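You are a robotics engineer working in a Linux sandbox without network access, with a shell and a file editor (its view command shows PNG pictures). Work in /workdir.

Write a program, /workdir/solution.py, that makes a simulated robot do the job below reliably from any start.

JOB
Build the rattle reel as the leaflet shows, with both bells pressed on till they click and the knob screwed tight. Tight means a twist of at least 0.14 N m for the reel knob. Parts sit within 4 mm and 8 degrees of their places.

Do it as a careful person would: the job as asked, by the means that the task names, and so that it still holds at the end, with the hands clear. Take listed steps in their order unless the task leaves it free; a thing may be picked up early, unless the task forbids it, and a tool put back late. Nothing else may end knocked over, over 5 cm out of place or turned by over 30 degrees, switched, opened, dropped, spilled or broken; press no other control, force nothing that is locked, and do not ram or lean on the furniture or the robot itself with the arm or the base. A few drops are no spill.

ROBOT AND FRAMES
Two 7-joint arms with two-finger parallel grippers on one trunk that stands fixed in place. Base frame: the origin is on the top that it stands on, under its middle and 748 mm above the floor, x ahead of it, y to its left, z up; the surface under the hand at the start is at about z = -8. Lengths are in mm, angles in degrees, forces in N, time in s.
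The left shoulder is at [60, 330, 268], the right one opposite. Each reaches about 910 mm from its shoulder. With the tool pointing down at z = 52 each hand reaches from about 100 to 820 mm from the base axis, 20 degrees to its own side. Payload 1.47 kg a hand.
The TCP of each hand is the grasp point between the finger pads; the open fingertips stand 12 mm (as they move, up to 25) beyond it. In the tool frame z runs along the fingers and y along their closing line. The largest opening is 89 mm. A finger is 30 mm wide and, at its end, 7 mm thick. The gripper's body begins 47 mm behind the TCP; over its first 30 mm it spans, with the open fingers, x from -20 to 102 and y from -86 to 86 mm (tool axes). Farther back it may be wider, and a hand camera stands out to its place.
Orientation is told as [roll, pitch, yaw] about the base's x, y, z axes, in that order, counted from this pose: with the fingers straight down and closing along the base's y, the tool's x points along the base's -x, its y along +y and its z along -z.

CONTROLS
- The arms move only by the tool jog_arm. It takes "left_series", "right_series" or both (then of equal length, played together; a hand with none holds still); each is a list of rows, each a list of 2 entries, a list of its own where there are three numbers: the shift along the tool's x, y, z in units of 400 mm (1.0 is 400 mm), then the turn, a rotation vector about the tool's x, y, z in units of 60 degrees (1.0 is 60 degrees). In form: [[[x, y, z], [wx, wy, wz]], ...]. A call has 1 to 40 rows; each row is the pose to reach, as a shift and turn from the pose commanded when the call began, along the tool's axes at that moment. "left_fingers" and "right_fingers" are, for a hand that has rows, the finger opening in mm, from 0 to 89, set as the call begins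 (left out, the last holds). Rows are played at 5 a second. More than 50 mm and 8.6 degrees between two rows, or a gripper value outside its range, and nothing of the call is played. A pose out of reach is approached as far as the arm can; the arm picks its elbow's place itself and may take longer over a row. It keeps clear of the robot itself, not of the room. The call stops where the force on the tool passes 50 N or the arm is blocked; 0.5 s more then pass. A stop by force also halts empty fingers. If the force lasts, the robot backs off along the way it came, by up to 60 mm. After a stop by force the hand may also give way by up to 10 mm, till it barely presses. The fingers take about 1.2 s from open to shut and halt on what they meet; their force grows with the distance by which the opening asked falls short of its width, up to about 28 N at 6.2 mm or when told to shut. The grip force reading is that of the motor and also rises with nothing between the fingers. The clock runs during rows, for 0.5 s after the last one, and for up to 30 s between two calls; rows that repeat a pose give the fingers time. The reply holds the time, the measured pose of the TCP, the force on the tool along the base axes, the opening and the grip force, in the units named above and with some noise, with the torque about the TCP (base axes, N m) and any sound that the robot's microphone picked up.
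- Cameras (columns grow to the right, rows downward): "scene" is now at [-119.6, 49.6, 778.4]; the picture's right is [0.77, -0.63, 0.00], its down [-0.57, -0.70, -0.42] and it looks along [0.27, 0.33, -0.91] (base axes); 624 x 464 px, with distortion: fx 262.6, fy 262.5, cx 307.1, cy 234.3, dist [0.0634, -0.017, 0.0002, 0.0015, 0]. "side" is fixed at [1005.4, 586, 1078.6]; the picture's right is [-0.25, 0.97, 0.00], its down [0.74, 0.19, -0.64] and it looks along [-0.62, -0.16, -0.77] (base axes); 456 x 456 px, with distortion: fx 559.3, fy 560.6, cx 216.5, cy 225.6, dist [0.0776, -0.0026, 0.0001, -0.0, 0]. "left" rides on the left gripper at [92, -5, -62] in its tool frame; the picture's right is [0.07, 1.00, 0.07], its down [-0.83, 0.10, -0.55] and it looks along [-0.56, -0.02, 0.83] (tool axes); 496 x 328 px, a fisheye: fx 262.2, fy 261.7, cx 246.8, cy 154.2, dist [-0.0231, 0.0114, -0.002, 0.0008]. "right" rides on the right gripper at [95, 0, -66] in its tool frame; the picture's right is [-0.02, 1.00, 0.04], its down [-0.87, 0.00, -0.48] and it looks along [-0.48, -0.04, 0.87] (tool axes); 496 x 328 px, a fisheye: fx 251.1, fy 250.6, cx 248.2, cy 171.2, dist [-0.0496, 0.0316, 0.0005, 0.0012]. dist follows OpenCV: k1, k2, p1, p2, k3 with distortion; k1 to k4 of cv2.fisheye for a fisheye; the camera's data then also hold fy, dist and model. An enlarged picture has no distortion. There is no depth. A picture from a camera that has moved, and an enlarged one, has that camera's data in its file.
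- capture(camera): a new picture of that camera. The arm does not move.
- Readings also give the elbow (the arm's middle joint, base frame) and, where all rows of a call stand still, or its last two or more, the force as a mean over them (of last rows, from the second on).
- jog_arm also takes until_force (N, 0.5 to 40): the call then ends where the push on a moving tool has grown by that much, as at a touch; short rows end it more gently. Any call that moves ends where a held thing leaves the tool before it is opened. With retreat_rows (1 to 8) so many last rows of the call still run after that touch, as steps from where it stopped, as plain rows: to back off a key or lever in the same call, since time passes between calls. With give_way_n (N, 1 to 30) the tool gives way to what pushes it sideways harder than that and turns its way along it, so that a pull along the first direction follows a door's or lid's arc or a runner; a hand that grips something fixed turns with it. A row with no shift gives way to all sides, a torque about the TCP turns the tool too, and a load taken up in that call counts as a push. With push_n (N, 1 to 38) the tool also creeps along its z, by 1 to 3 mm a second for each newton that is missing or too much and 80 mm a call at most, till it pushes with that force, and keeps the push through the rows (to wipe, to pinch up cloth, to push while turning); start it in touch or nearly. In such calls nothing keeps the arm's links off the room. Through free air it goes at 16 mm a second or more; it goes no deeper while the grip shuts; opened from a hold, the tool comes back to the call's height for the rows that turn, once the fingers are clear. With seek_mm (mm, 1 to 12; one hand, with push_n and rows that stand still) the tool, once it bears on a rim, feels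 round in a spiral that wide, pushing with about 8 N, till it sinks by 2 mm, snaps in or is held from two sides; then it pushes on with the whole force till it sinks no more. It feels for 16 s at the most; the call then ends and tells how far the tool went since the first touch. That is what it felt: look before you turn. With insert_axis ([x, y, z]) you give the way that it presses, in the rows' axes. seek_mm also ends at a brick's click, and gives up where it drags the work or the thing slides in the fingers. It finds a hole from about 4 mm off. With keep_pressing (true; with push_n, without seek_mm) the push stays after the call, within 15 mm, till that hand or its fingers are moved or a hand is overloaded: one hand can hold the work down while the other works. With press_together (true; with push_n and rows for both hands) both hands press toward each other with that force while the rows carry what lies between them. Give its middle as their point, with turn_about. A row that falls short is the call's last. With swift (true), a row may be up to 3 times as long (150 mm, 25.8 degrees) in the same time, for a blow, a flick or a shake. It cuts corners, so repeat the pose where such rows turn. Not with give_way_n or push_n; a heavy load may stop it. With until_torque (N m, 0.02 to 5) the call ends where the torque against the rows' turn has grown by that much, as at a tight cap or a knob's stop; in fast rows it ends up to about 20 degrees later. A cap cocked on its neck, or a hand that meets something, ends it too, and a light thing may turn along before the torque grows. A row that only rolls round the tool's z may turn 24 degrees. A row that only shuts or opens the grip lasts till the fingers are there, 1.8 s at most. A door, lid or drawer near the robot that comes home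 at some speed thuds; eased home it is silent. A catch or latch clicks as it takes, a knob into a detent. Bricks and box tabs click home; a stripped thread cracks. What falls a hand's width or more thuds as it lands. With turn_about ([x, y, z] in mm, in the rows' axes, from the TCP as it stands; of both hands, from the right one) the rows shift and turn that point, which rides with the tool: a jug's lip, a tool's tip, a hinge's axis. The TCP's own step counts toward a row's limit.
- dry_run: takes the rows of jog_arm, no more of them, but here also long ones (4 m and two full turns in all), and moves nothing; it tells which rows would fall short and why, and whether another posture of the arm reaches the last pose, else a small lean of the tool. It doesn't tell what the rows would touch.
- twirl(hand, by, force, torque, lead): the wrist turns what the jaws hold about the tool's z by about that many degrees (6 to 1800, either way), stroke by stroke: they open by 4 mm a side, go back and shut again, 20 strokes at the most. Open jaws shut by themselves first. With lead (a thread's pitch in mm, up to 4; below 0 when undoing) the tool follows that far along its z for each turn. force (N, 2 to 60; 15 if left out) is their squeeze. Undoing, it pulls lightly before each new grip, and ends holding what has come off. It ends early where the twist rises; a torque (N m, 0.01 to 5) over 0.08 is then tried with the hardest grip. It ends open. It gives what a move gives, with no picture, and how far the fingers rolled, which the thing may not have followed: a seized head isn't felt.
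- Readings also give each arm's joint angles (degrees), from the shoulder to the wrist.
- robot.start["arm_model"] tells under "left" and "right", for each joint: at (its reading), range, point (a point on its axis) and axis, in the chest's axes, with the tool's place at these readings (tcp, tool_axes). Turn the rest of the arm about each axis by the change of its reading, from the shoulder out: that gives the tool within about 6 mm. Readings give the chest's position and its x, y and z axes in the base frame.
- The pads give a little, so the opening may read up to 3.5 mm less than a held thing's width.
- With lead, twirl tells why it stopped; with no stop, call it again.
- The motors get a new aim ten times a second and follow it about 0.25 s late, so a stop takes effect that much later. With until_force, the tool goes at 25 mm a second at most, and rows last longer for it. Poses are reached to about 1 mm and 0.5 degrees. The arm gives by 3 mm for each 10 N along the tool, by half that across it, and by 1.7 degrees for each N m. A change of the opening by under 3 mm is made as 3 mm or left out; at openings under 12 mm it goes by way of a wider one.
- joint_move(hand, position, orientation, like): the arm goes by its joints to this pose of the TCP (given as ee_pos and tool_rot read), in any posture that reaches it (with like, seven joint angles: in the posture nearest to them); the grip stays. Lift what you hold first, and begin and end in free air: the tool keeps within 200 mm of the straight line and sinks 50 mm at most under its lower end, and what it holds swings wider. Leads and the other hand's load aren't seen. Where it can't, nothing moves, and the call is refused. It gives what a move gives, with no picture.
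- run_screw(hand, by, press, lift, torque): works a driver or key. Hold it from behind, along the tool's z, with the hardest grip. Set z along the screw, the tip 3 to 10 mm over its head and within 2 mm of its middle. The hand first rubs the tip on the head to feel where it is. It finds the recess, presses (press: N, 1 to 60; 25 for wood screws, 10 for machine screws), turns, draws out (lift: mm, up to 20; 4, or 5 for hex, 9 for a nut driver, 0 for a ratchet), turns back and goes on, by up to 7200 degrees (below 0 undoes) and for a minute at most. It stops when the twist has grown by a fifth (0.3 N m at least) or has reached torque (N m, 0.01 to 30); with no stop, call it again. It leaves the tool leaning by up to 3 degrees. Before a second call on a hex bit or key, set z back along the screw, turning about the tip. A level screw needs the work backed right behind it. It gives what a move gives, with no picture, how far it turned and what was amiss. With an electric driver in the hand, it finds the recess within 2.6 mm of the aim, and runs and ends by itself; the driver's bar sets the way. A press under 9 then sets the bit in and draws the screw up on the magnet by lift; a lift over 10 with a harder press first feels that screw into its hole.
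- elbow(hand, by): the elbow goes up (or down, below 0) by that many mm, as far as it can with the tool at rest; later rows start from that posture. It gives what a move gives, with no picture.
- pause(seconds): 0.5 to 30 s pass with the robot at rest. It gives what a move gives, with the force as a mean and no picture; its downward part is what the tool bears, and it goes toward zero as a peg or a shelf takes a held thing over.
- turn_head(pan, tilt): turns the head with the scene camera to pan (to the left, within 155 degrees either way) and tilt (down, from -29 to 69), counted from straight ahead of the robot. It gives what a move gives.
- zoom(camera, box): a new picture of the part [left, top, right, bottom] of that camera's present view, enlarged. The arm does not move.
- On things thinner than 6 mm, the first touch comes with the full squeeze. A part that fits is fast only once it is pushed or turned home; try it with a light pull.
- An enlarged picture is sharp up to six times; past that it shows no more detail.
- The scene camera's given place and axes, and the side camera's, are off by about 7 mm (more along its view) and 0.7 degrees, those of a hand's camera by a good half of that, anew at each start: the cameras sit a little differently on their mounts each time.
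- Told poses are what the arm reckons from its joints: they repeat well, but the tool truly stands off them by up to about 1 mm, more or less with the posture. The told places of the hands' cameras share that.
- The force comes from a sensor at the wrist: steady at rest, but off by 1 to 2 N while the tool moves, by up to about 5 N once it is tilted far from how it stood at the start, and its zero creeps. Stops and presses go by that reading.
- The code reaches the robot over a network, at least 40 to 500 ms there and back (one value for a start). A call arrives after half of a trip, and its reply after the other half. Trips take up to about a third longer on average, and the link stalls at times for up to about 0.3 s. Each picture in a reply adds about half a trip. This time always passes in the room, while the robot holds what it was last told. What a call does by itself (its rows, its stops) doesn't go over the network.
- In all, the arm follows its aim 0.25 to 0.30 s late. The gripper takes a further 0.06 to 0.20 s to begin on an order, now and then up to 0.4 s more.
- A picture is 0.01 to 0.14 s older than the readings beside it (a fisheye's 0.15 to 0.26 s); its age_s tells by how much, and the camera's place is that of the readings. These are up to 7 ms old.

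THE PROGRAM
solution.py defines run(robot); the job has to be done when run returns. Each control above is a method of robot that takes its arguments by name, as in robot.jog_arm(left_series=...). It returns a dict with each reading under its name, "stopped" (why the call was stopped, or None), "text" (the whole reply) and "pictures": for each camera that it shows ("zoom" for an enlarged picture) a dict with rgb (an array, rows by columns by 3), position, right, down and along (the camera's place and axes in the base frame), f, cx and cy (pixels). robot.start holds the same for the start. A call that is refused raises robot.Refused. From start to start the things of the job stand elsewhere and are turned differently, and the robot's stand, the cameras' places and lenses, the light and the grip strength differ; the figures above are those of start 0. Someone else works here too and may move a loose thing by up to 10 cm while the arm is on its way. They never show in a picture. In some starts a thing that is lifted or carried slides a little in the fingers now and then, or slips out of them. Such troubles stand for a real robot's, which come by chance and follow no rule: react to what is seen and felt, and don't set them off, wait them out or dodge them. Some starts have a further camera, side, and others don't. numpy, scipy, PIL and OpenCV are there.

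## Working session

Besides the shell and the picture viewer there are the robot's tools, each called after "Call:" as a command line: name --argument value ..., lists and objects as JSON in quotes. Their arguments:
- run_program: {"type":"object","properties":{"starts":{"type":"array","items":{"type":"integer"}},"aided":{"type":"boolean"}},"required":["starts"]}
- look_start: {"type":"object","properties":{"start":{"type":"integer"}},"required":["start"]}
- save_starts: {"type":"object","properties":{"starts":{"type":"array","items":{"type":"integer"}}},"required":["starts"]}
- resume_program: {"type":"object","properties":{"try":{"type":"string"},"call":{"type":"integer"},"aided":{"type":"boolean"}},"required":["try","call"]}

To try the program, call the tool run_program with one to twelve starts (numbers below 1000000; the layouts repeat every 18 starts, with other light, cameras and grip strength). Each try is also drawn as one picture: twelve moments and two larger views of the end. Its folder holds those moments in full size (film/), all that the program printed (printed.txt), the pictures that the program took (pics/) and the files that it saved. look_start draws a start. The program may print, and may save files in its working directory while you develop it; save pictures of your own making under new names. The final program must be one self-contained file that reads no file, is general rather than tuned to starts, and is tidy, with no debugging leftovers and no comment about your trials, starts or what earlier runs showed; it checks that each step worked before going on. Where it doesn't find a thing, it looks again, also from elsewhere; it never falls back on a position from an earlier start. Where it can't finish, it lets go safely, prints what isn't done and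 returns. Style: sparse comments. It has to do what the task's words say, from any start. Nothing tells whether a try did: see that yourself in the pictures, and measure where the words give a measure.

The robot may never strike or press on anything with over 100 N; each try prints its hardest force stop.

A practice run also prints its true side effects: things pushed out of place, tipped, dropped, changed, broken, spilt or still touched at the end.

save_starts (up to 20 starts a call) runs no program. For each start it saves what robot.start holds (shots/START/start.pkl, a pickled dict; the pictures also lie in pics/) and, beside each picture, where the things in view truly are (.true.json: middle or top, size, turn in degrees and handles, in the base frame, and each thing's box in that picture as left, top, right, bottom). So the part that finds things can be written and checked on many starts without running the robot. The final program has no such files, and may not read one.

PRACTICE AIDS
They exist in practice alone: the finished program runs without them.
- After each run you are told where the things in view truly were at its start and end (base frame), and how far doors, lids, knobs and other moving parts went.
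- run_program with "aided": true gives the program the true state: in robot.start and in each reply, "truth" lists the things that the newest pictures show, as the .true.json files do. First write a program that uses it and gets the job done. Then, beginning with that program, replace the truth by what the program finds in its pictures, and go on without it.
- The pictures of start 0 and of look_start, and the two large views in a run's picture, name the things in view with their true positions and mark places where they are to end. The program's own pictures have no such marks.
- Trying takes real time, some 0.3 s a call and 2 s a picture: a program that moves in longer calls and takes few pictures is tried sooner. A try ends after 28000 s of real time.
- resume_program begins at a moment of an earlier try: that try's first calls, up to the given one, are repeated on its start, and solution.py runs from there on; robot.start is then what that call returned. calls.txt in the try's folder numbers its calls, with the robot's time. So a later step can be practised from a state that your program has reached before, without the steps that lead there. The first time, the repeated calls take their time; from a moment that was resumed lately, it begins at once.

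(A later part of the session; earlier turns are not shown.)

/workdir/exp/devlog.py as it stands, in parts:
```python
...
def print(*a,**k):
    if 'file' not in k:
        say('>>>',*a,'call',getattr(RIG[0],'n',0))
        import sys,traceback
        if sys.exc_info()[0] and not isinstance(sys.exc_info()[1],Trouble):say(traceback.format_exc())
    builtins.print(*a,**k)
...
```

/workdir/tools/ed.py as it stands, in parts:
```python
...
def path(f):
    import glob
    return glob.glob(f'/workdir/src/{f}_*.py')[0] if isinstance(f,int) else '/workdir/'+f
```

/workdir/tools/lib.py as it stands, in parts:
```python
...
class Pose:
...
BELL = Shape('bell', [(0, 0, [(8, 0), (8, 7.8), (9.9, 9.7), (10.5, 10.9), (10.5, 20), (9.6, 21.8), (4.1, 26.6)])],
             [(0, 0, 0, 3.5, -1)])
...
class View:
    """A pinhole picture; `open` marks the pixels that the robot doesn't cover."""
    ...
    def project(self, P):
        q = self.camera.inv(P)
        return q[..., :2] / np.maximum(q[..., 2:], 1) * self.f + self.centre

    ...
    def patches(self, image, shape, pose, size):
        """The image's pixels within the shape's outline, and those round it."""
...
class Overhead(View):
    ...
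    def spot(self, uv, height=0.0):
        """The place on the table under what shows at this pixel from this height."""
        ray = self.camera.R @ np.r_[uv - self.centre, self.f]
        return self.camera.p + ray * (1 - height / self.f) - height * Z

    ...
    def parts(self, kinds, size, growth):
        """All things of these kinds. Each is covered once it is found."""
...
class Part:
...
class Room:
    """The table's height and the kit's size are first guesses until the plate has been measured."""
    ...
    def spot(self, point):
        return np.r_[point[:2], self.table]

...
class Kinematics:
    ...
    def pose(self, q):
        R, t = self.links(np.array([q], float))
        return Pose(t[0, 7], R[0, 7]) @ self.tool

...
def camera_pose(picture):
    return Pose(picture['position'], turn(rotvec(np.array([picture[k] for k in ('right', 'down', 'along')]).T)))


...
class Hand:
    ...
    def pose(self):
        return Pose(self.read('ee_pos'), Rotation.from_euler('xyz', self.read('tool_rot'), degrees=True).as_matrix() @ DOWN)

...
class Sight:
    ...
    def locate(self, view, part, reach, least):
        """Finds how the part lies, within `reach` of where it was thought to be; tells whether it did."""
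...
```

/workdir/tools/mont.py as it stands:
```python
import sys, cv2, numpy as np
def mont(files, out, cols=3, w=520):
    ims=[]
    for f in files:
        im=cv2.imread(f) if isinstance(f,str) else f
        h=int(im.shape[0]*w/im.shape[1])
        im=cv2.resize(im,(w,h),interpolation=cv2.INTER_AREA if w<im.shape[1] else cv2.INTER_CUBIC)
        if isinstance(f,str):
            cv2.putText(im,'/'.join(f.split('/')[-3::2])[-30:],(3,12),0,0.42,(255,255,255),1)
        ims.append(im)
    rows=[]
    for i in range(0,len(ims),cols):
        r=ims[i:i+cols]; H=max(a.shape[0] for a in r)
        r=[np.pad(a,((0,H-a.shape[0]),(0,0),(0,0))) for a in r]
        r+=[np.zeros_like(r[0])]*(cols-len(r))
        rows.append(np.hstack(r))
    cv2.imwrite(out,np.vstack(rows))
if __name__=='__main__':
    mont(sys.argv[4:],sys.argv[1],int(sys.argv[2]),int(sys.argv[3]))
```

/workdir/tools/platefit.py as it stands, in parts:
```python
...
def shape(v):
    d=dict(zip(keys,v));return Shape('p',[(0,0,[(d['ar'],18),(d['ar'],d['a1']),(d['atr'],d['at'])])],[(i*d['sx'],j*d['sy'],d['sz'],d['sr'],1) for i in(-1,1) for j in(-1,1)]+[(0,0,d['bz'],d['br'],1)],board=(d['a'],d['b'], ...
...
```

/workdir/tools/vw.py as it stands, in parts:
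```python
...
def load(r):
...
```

Call:
run_program --starts '[246,247,248,249,250,251,252,253]'

```text
start 246: the program ran to its end; ended at 911 s after 529 calls; force stops 0; side effects: none; picture: runs/039_start246/film.png
truly, at the start (base frame, mm): reel wall plate middle [226.0, -36.0, 53.0], turned -39.0 degrees; axle spacer middle [428.0, -126.0, -2.0], turned 75.0 degrees; pegged disc middle [211.0, 251.0, 6.0], turned 65.0 degrees; reel rung middle [454.0, -203.0, 21.0], turned 17.0 degrees; reel rung middle [251.0, -329.0, 21.0], turned 54.0 degrees; reel rung middle [482.0, -258.0, 21.0], turned -117.0 degrees; reel rung middle [146.0, -225.0, 21.0], turned -5.0 degrees; cover disc middle [473.0, 273.0, 4.0], turned -165.0 degrees; sleigh bell middle [390.0, -111.0, 1.0], turned -132.0 degrees; sleigh bell middle [364.0, -30.0, 1.0], turned -49.0 degrees; reel knob middle [272.0, 95.0, 1.0], turned -66.0 degrees; decoy wing middle [349.0, -398.0, 3.0], turned -78.0 degrees; reel leaflet middle [615.0, -44.0, 122.0], turned -87.0 degrees; decoy wing middle [279.0, -486.0, 3.0], turned -92.0 degrees; decoy back middle [464.0, -506.0, 14.0], turned -130.0 degrees
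truly, at the end (base frame, mm): reel wall plate middle [227.0, -36.0, 53.0], turned -36.0 degrees; axle spacer middle [226.0, -35.0, 16.0], turned -175.0 degrees; pegged disc middle [227.0, -35.0, 38.0], turned 143.0 degrees; reel rung middle [195.0, -11.0, 62.0], turned -3.0 degrees; reel rung middle [251.0, -3.0, 62.0], turned -14.0 degrees; reel rung middle [258.0, -58.0, 62.0], turned -67.0 degrees; reel rung middle [203.0, -66.0, 62.0], turned -147.0 degrees; cover disc middle [227.0, -35.0, 95.0], turned 53.0 degrees; sleigh bell middle [259.0, -30.0, 46.0], turned -17.0 degrees; sleigh bell middle [194.0, -39.0, 46.0], turned -91.0 degrees; reel knob middle [227.0, -36.0, 119.0], turned 171.0 degrees
The reel is built: both bells clicked and the knob is tight.

start 247: the program ran to its end; ended at 987 s after 550 calls; force stops 0; side effects: none; picture: runs/039_start247/film.png
truly, at the start (base frame, mm): reel wall plate middle [292.0, -4.0, 60.0], turned -90.0 degrees; axle spacer middle [149.0, -7.0, 6.0], turned 44.0 degrees; pegged disc middle [87.0, 188.0, 14.0], turned -174.0 degrees; reel rung middle [304.0, -270.0, 29.0], turned -86.0 degrees; reel rung middle [70.0, -101.0, 29.0], turned 163.0 degrees; reel rung middle [260.0, -165.0, 29.0], turned -53.0 degrees; reel rung middle [134.0, -212.0, 29.0], turned 109.0 degrees; cover disc middle [395.0, 220.0, 12.0], turned 44.0 degrees; sleigh bell middle [200.0, -110.0, 10.0], turned -60.0 degrees; sleigh bell middle [328.0, -111.0, 10.0], turned -171.0 degrees; reel knob middle [388.0, -67.0, 9.0], turned 16.0 degrees; reel leaflet middle [561.0, -93.0, 138.0], turned -77.0 degrees; decoy wing middle [365.0, -454.0, 12.0], turned -81.0 degrees; decoy back middle [475.0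, -513.0, 24.0], turned -64.0 degrees; decoy wing middle [253.0, -436.0, 12.0], turned -63.0 degrees; decoy tail middle [488.0, -676.0, 11.0], turned -62.0 degrees
truly, at the end (base frame, mm): reel wall plate middle [294.0, -5.0, 60.0], turned -86.0 degrees; axle spacer middle [294.0, -5.0, 24.0], turned 47.0 degrees; pegged disc middle [294.0, -5.0, 44.0], turned -87.0 degrees; reel rung middle [293.0, 33.0, 68.0], turned -53.0 degrees; reel rung middle [256.0, -7.0, 68.0], turned 151.0 degrees; reel rung middle [296.0, -43.0, 68.0], turned -110.0 degrees; reel rung middle [333.0, -3.0, 68.0], turned 53.0 degrees; cover disc middle [294.0, -5.0, 100.0], turned 93.0 degrees; sleigh bell middle [271.0, 16.0, 53.0], turned 25.0 degrees; sleigh bell middle [318.0, -26.0, 52.0], turned 57.0 degrees; reel knob middle [294.0, -5.0, 123.0], turned 38.0 degrees
The reel is built: both bells clicked and the knob is tight.

start 248: the program ran to its end; ended at 1439 s after 559 calls; force stops 0; side effects: none; picture: runs/039_start248/film.png
truly, at the start (base frame, mm): reel wall plate middle [344.0, -52.0, 49.0], turned -173.0 degrees; axle spacer middle [132.0, -45.0, -3.0], turned -86.0 degrees; pegged disc middle [225.0, 282.0, 4.0], turned -126.0 degrees; reel rung middle [214.0, 156.0, 18.0], turned 131.0 degrees; reel rung middle [344.0, -164.0, 18.0], turned 88.0 degrees; reel rung middle [230.0, 44.0, 18.0], turned 21.0 degrees; reel rung middle [187.0, -18.0, 18.0], turned -98.0 degrees; cover disc middle [388.0, 282.0, 2.0], turned -142.0 degrees; sleigh bell middle [228.0, 108.0, 0.0], turned -103.0 degrees; sleigh bell middle [237.0, -143.0, 0.0], turned -155.0 degrees; reel knob middle [172.0, 28.0, 0.0], turned -144.0 degrees;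 reel leaflet middle [581.0, 60.0, 120.0], turned -86.0 degrees; decoy wing middle [360.0, -367.0, 1.0], turned -119.0 degrees
truly, at the end (base frame, mm): reel wall plate middle [345.0, -51.0, 49.0], turned -173.0 degrees; axle spacer middle [344.0, -52.0, 13.0], turned -7.0 degrees; pegged disc middle [344.0, -52.0, 34.0], turned 178.0 degrees; reel rung middle [214.0, 156.0, 18.0], turned 131.0 degrees; reel rung middle [344.0, -164.0, 18.0], turned 88.0 degrees; reel rung middle [230.0, 44.0, 18.0], turned 21.0 degrees; reel rung middle [187.0, -18.0, 18.0], turned -98.0 degrees; cover disc middle [388.0, 282.0, 2.0], turned -142.0 degrees; sleigh bell middle [169.0, -139.0, 2.0], turned -88.0 degrees; sleigh bell middle [367.0, -31.0, 42.0], turned -8.0 degrees; reel knob middle [172.0, 28.0, 0.0], turned -144.0 degrees
Setback: the bell is not where it seemed to be
Setback: the bell is not where it seemed to be
Setback: the bell is not where it seemed to be
Setback: the bell is not where it seemed to be
Setback: no bell is to be seen
Setback: no bell is to be seen
Setback: no bell is to be seen
Setback: no bell is to be seen
Setback: no bell is to be seen
Setback: no bell is to be seen
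Not done: bell, rung, cover disc, knob

start 249: the program ran to its end; ended at 934 s after 516 calls; force stops 0; side effects: none; picture: runs/039_start249/film.png
truly, at the start (base frame, mm): reel wall plate middle [248.0, -8.0, 53.0], turned -89.0 degrees; axle spacer middle [343.0, 40.0, 0.0], turned 132.0 degrees; pegged disc middle [95.0, 200.0, 7.0], turned -28.0 degrees; reel rung middle [443.0, -183.0, 22.0], turned 56.0 degrees; reel rung middle [430.0, -108.0, 22.0], turned -36.0 degrees; reel rung middle [122.0, -62.0, 22.0], turned -19.0 degrees; reel rung middle [382.0, -10.0, 22.0], turned 118.0 degrees; cover disc middle [386.0, 248.0, 5.0], turned -21.0 degrees; sleigh bell middle [292.0, 101.0, 3.0], turned -36.0 degrees; sleigh bell middle [167.0, -179.0, 3.0], turned 64.0 degrees; reel knob middle [393.0, 75.0, 3.0], turned 164.0 degrees; reel leaflet middle [588.0, -80.0, 127.0], turned -91.0 degrees
truly, at the end (base frame, mm): reel wall plate middle [246.0, -7.0, 53.0], turned -87.0 degrees; axle spacer middle [246.0, -6.0, 17.0], turned 137.0 degrees; pegged disc middle [246.0, -6.0, 38.0], turned -87.0 degrees; reel rung middle [208.0, -8.0, 62.0], turned 43.0 degrees; reel rung middle [248.0, -43.0, 62.0], turned 57.0 degrees; reel rung middle [284.0, -4.0, 62.0], turned 59.0 degrees; reel rung middle [244.0, 33.0, 62.0], turned 92.0 degrees; cover disc middle [247.0, -6.0, 93.0], turned 93.0 degrees; sleigh bell middle [270.0, -27.0, 46.0], turned -74.0 degrees; sleigh bell middle [223.0, 15.0, 46.0], turned -62.0 degrees; reel knob middle [246.0, -7.0, 116.0], turned 25.0 degrees
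The reel is built: both bells clicked and the knob is tight.

start 250: the program ran to its end; ended at 1001 s after 530 calls; force stops 0; side effects: none; picture: runs/039_start250/film.png
truly, at the start (base frame, mm): reel wall plate middle [174.0, -71.0, 54.0], turned -56.0 degrees; axle spacer middle [441.0, -86.0, 2.0], turned -23.0 degrees; pegged disc middle [437.0, 235.0, 9.0], turned -36.0 degrees; reel rung middle [345.0, 1.0, 24.0], turned 165.0 degrees; reel rung middle [397.0, -184.0, 24.0], turned -114.0 degrees; reel rung middle [316.0, -182.0, 24.0], turned -150.0 degrees; reel rung middle [281.0, -262.0, 24.0], turned 44.0 degrees; cover disc middle [240.0, 210.0, 8.0], turned 23.0 degrees; sleigh bell middle [335.0, -286.0, 5.0], turned -162.0 degrees; sleigh bell middle [447.0, 14.0, 5.0], turned -92.0 degrees; reel knob middle [393.0, -120.0, 5.0], turned 123.0 degrees; decoy wing middle [367.0, -425.0, 8.0], turned -81.0 degrees; decoy wing middle [253.0, -438.0, 8.0], turned -131.0 degrees; decoy back middle [514.0, -531.0, 19.0], turned -137.0 degrees; decoy tail middle [473.0, -660.0, 8.0], turned -74.0 degrees; reel leaflet middle [611.0, -71.0, 122.0], turned -87.0 degrees
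truly, at the end (base frame, mm): reel wall plate middle [174.0, -66.0, 54.0], turned -55.0 degrees; axle spacer middle [175.0, -65.0, 19.0], turned 14.0 degrees; pegged disc middle [175.0, -65.0, 39.0], turned 125.0 degrees; reel rung middle [144.0, -87.0, 62.0], turned -160.0 degrees; reel rung middle [205.0, -44.0, 62.0], turned -64.0 degrees; reel rung middle [196.0, -96.0, 62.0], turned -129.0 degrees; reel rung middle [153.0, -35.0, 62.0], turned 4.0 degrees; cover disc middle [175.0, -66.0, 93.0], turned 35.0 degrees; sleigh bell middle [144.0, -60.0, 47.0], turned 79.0 degrees; sleigh bell middle [205.0, -71.0, 47.0], turned -138.0 degrees; reel knob middle [174.0, -66.0, 115.0], turned 134.0 degrees
The reel is built: both bells clicked and the knob is tight.

start 251: the program ran to its end; ended at 1028 s after 576 calls; force stops 0; side effects: none; picture: runs/039_start251/film.png
truly, at the start (base frame, mm): reel wall plate middle [413.0, 5.0, 58.0], turned -171.0 degrees; axle spacer middle [404.0, -167.0, 5.0], turned -121.0 degrees; pegged disc middle [179.0, 38.0, 13.0], turned 12.0 degrees; reel rung middle [427.0, 91.0, 27.0], turned 53.0 degrees; reel rung middle [579.0, 4.0, 27.0], turned -157.0 degrees; reel rung middle [636.0, 258.0, 27.0], turned -165.0 degrees; reel rung middle [513.0, 119.0, 27.0], turned -143.0 degrees; cover disc middle [149.0, -168.0, 11.0], turned -167.0 degrees; sleigh bell middle [638.0, 24.0, 8.0], turned 107.0 degrees; sleigh bell middle [588.0, 81.0, 8.0], turned 56.0 degrees; reel knob middle [430.0, 162.0, 8.0], turned 54.0 degrees; reel leaflet middle [401.0, 340.0, 123.0], turned 7.0 degrees
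truly, at the end (base frame, mm): reel wall plate middle [416.0, 10.0, 58.0], turned -170.0 degrees; axle spacer middle [417.0, 10.0, 22.0], turned -95.0 degrees; pegged disc middle [417.0, 10.0, 43.0], turned 9.0 degrees; reel rung middle [380.0, 4.0, 67.0], turned 107.0 degrees; reel rung middle [455.0, 16.0, 67.0], turned -135.0 degrees; reel rung middle [411.0, 47.0, 67.0], turned -124.0 degrees; reel rung middle [423.0, -28.0, 67.0], turned -59.0 degrees; cover disc middle [417.0, 10.0, 98.0], turned -171.0 degrees; sleigh bell middle [399.0, -16.0, 51.0], turned -39.0 degrees; sleigh bell middle [436.0, 35.0, 51.0], turned -111.0 degrees; reel knob middle [416.0, 10.0, 121.0], turned -36.0 degrees
Setback: the left hand gets too few views of the plate
The reel is built: both bells clicked and the knob is tight.

start 252: the program ran to its end; ended at 1042 s after 591 calls; force stops 0; side effects: none; picture: runs/039_start252/film.png
truly, at the start (base frame, mm): reel wall plate middle [259.0, 419.0, 54.0], turned -178.0 degrees; axle spacer middle [378.0, 450.0, -1.0], turned 127.0 degrees; pegged disc middle [363.0, 659.0, 7.0], turned -179.0 degrees; reel rung middle [453.0, 270.0, 22.0], turned 128.0 degrees; reel rung middle [248.0, 205.0, 22.0], turned -108.0 degrees; reel rung middle [151.0, 99.0, 22.0], turned 101.0 degrees; reel rung middle [385.0, 173.0, 22.0], turned 15.0 degrees; cover disc middle [89.0, 562.0, 5.0], turned -13.0 degrees; sleigh bell middle [424.0, 106.0, 2.0], turned 6.0 degrees; sleigh bell middle [38.0, 103.0, 2.0], turned 34.0 degrees; reel knob middle [404.0, 266.0, 2.0], turned 28.0 degrees; decoy back middle [410.0, -79.0, 16.0], turned -95.0 degrees; decoy wing middle [329.0, -107.0, 4.0], turned -91.0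 degrees; decoy wing middle [225.0, -50.0, 4.0], turned -136.0 degrees; label feeder middle [107.0, 1007.0, 27.0], turned -86.0 degrees; decoy tail middle [438.0, -281.0, 5.0], turned -136.0 degrees
truly, at the end (base frame, mm): reel wall plate middle [260.0, 421.0, 54.0], turned -177.0 degrees; axle spacer middle [261.0, 422.0, 17.0], turned 116.0 degrees; pegged disc middle [261.0, 422.0, 38.0], turned -179.0 degrees; reel rung middle [300.0, 423.0, 62.0], turned -140.0 degrees; reel rung middle [223.0, 421.0, 62.0], turned -89.0 degrees; reel rung middle [262.0, 383.0, 62.0], turned 163.0 degrees; reel rung middle [260.0, 460.0, 62.0], turned 2.0 degrees; cover disc middle [261.0, 421.0, 94.0], turned 2.0 degrees; sleigh bell middle [239.0, 398.0, 46.0], turned 143.0 degrees; sleigh bell middle [283.0, 445.0, 46.0], turned -69.0 degrees; reel knob middle [260.0, 421.0, 118.0], turned -63.0 degrees
Setback: the cover disc is not in the fingers
The reel is built: both bells clicked and the knob is tight.

start 253: the program ran to its end; ended at 975 s after 534 calls; force stops 0; side effects: none; picture: runs/039_start253/film.png
truly, at the start (base frame, mm): reel wall plate middle [324.0, -1.0, 52.0], turned -101.0 degrees; axle spacer middle [195.0, -151.0, -3.0], turned 117.0 degrees; pegged disc middle [358.0, 270.0, 5.0], turned -174.0 degrees; reel rung middle [345.0, -171.0, 20.0], turned 73.0 degrees; reel rung middle [219.0, 85.0, 20.0], turned -35.0 degrees; reel rung middle [382.0, -112.0, 20.0], turned 34.0 degrees; reel rung middle [204.0, -248.0, 20.0], turned -15.0 degrees; cover disc middle [222.0, 203.0, 3.0], turned 86.0 degrees; sleigh bell middle [129.0, 29.0, 0.0], turned -133.0 degrees; sleigh bell middle [150.0, -88.0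, 0.0], turned -127.0 degrees; reel knob middle [351.0, 168.0, 0.0], turned 53.0 degrees; reel leaflet middle [605.0, -82.0, 131.0], turned -88.0 degrees
truly, at the end (base frame, mm): reel wall plate middle [323.0, 0.0, 52.0], turned -100.0 degrees; axle spacer middle [323.0, 1.0, 15.0], turned 118.0 degrees; pegged disc middle [323.0, 0.0, 36.0], turned -98.0 degrees; reel rung middle [361.0, -5.0, 60.0], turned 139.0 degrees; reel rung middle [284.0, 6.0, 60.0], turned 46.0 degrees; reel rung middle [328.0, 39.0, 60.0], turned 56.0 degrees; reel rung middle [317.0, -38.0, 60.0], turned -25.0 degrees; cover disc middle [323.0, 0.0, 92.0], turned 81.0 degrees; sleigh bell middle [342.0, -26.0, 44.0], turned -139.0 degrees; sleigh bell middle [304.0, 26.0, 44.0], turned -59.0 degrees; reel knob middle [323.0, 0.0, 116.0], turned -94.0 degrees
Setback: the bell is not in the fingers
The reel is built: both bells clicked and the knob is tight.
```

```bash
cd /workdir; P=runs/039_start248/pics; ls $P/*_zoom.png | wc -l; python tools/mont.py /tmp/a.png 8 205 $(ls $P/*_zoom.png | sed -n '26,73p')
```

```text
206
```

View /tmp/a.png

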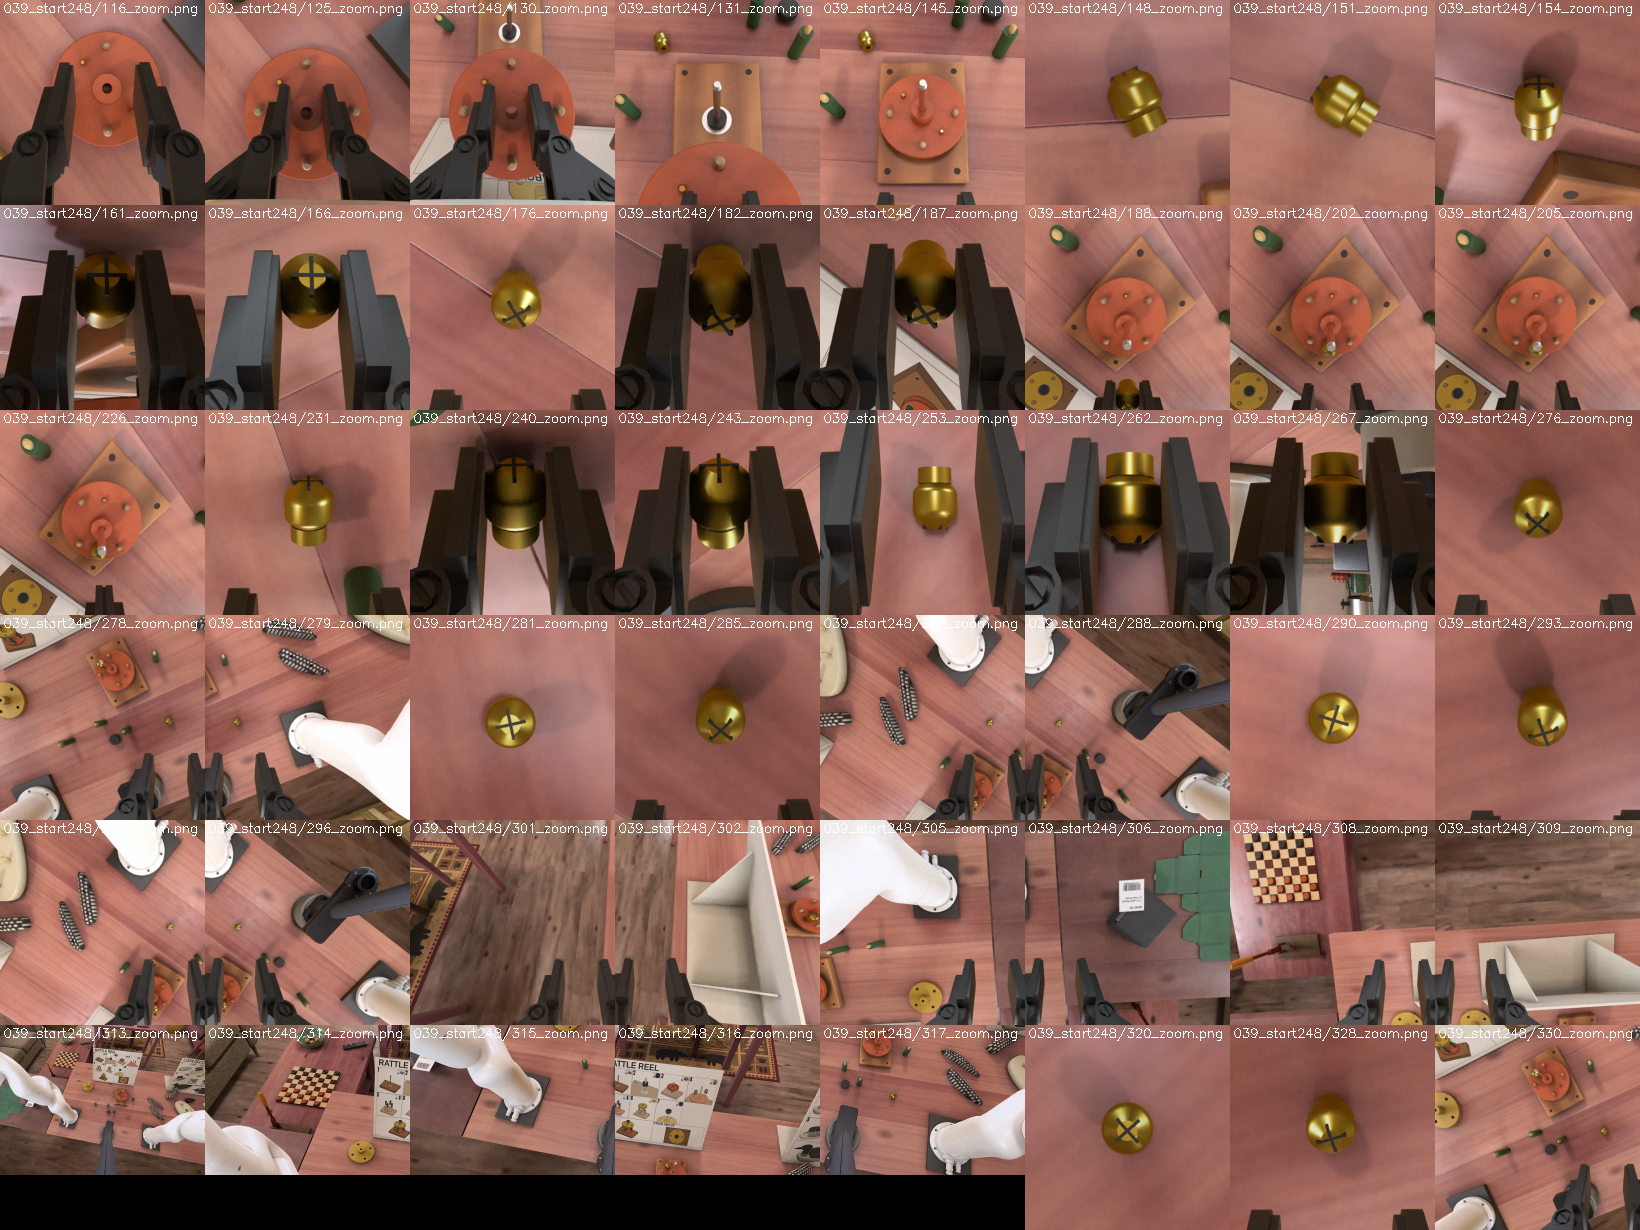

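```bash
cd /workdir && cat > /tmp/t248.py <<'E'
import sys, json; sys.path.insert(0,'tools')
import numpy as np, cv2, types
from PIL import Image
import lib
from lib import *
from mont import mont
P='runs/039_start248/pics/'
def view(i):
    d=json.load(open(P+f'{i}_zoom.json')); d['rgb']=np.array(Image.open(P+f'{i}_zoom.png').convert('RGB'))
    return View(d,camera_pose(d))
room=Room(0);room.size=.94;room.table=-10.3
sg=Sight(types.SimpleNamespace(room=room))
ims=[]
_l=lib.looks_like
_max=max
def spy(shape,view,pose,size,glint=.3):
    paint,ground=view.patches(view.rgb,shape,pose,size)
    print('   colour',np.median(paint,0)+8,len(paint),glint,_l(shape,view,pose,size,glint));return _l(shape,view,pose,size,glint)
lib.looks_like=spy
F=lib.Fit;made=[]
class G(F):
    def __init__(s,*a,**k):F.__init__(s,*a,**k);made.append(s)
lib.Fit=G
for i in (176,276,281,285,293,328):
    v=view(i);made.clear()
    ray=v.camera.R@np.r_[np.array(v.rgb.shape[1::-1])/2-v.centre,v.f]
    p=v.camera.p+ray*(2.2-v.camera.p[2])/ray[2]
    part=Part(BELL,Pose(room.spot(p)));room.parts[:]=[part]
    ok=sg.locate(v,part,22,.42)
    top=sorted(made,key=likelihood)[::-1][:3]
    print(i,ok,[(round(f.score,2),round(f.pose.tilt)) for f in top],'first',round(made[0].score,2))
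    im=v.rgb[...,::-1].astype(np.uint8).copy();g=top[0]
    for u,s in zip(v.project(g.pose(g.points*room.size)),g.support): cv2.circle(im,tuple(np.int32(u.round())),1,(255,255,0) if s>.2 else (255,0,255),-1)
    h=im.shape[0];ims.append(im[h//4:3*h//4,h//4:3*h//4])
mont(ims,'/tmp/a.png',3,420)
E
python /tmp/t248.py | sed 's/np.float64//g'
```

```text
176 False [((0.48), 5), ((0.37), 0), ((0.37), 0)] first 0.36
   colour [122.  94.  37.] 8447 0.3 True
276 True [((0.45), 138), ((0.44), 138), ((0.44), 138)] first 0.35
281 False [((0.46), 9), ((0.42), 0), ((0.42), 0)] first 0.42
285 False [((0.42), 138), ((0.41), 135), ((0.35), 0)] first 0.34
293 False [((0.46), 6), ((0.36), 0), ((0.36), 0)] first 0.36
328 False [((0.42), 7), ((0.37), 0), ((0.37), 0)] first 0.37
```

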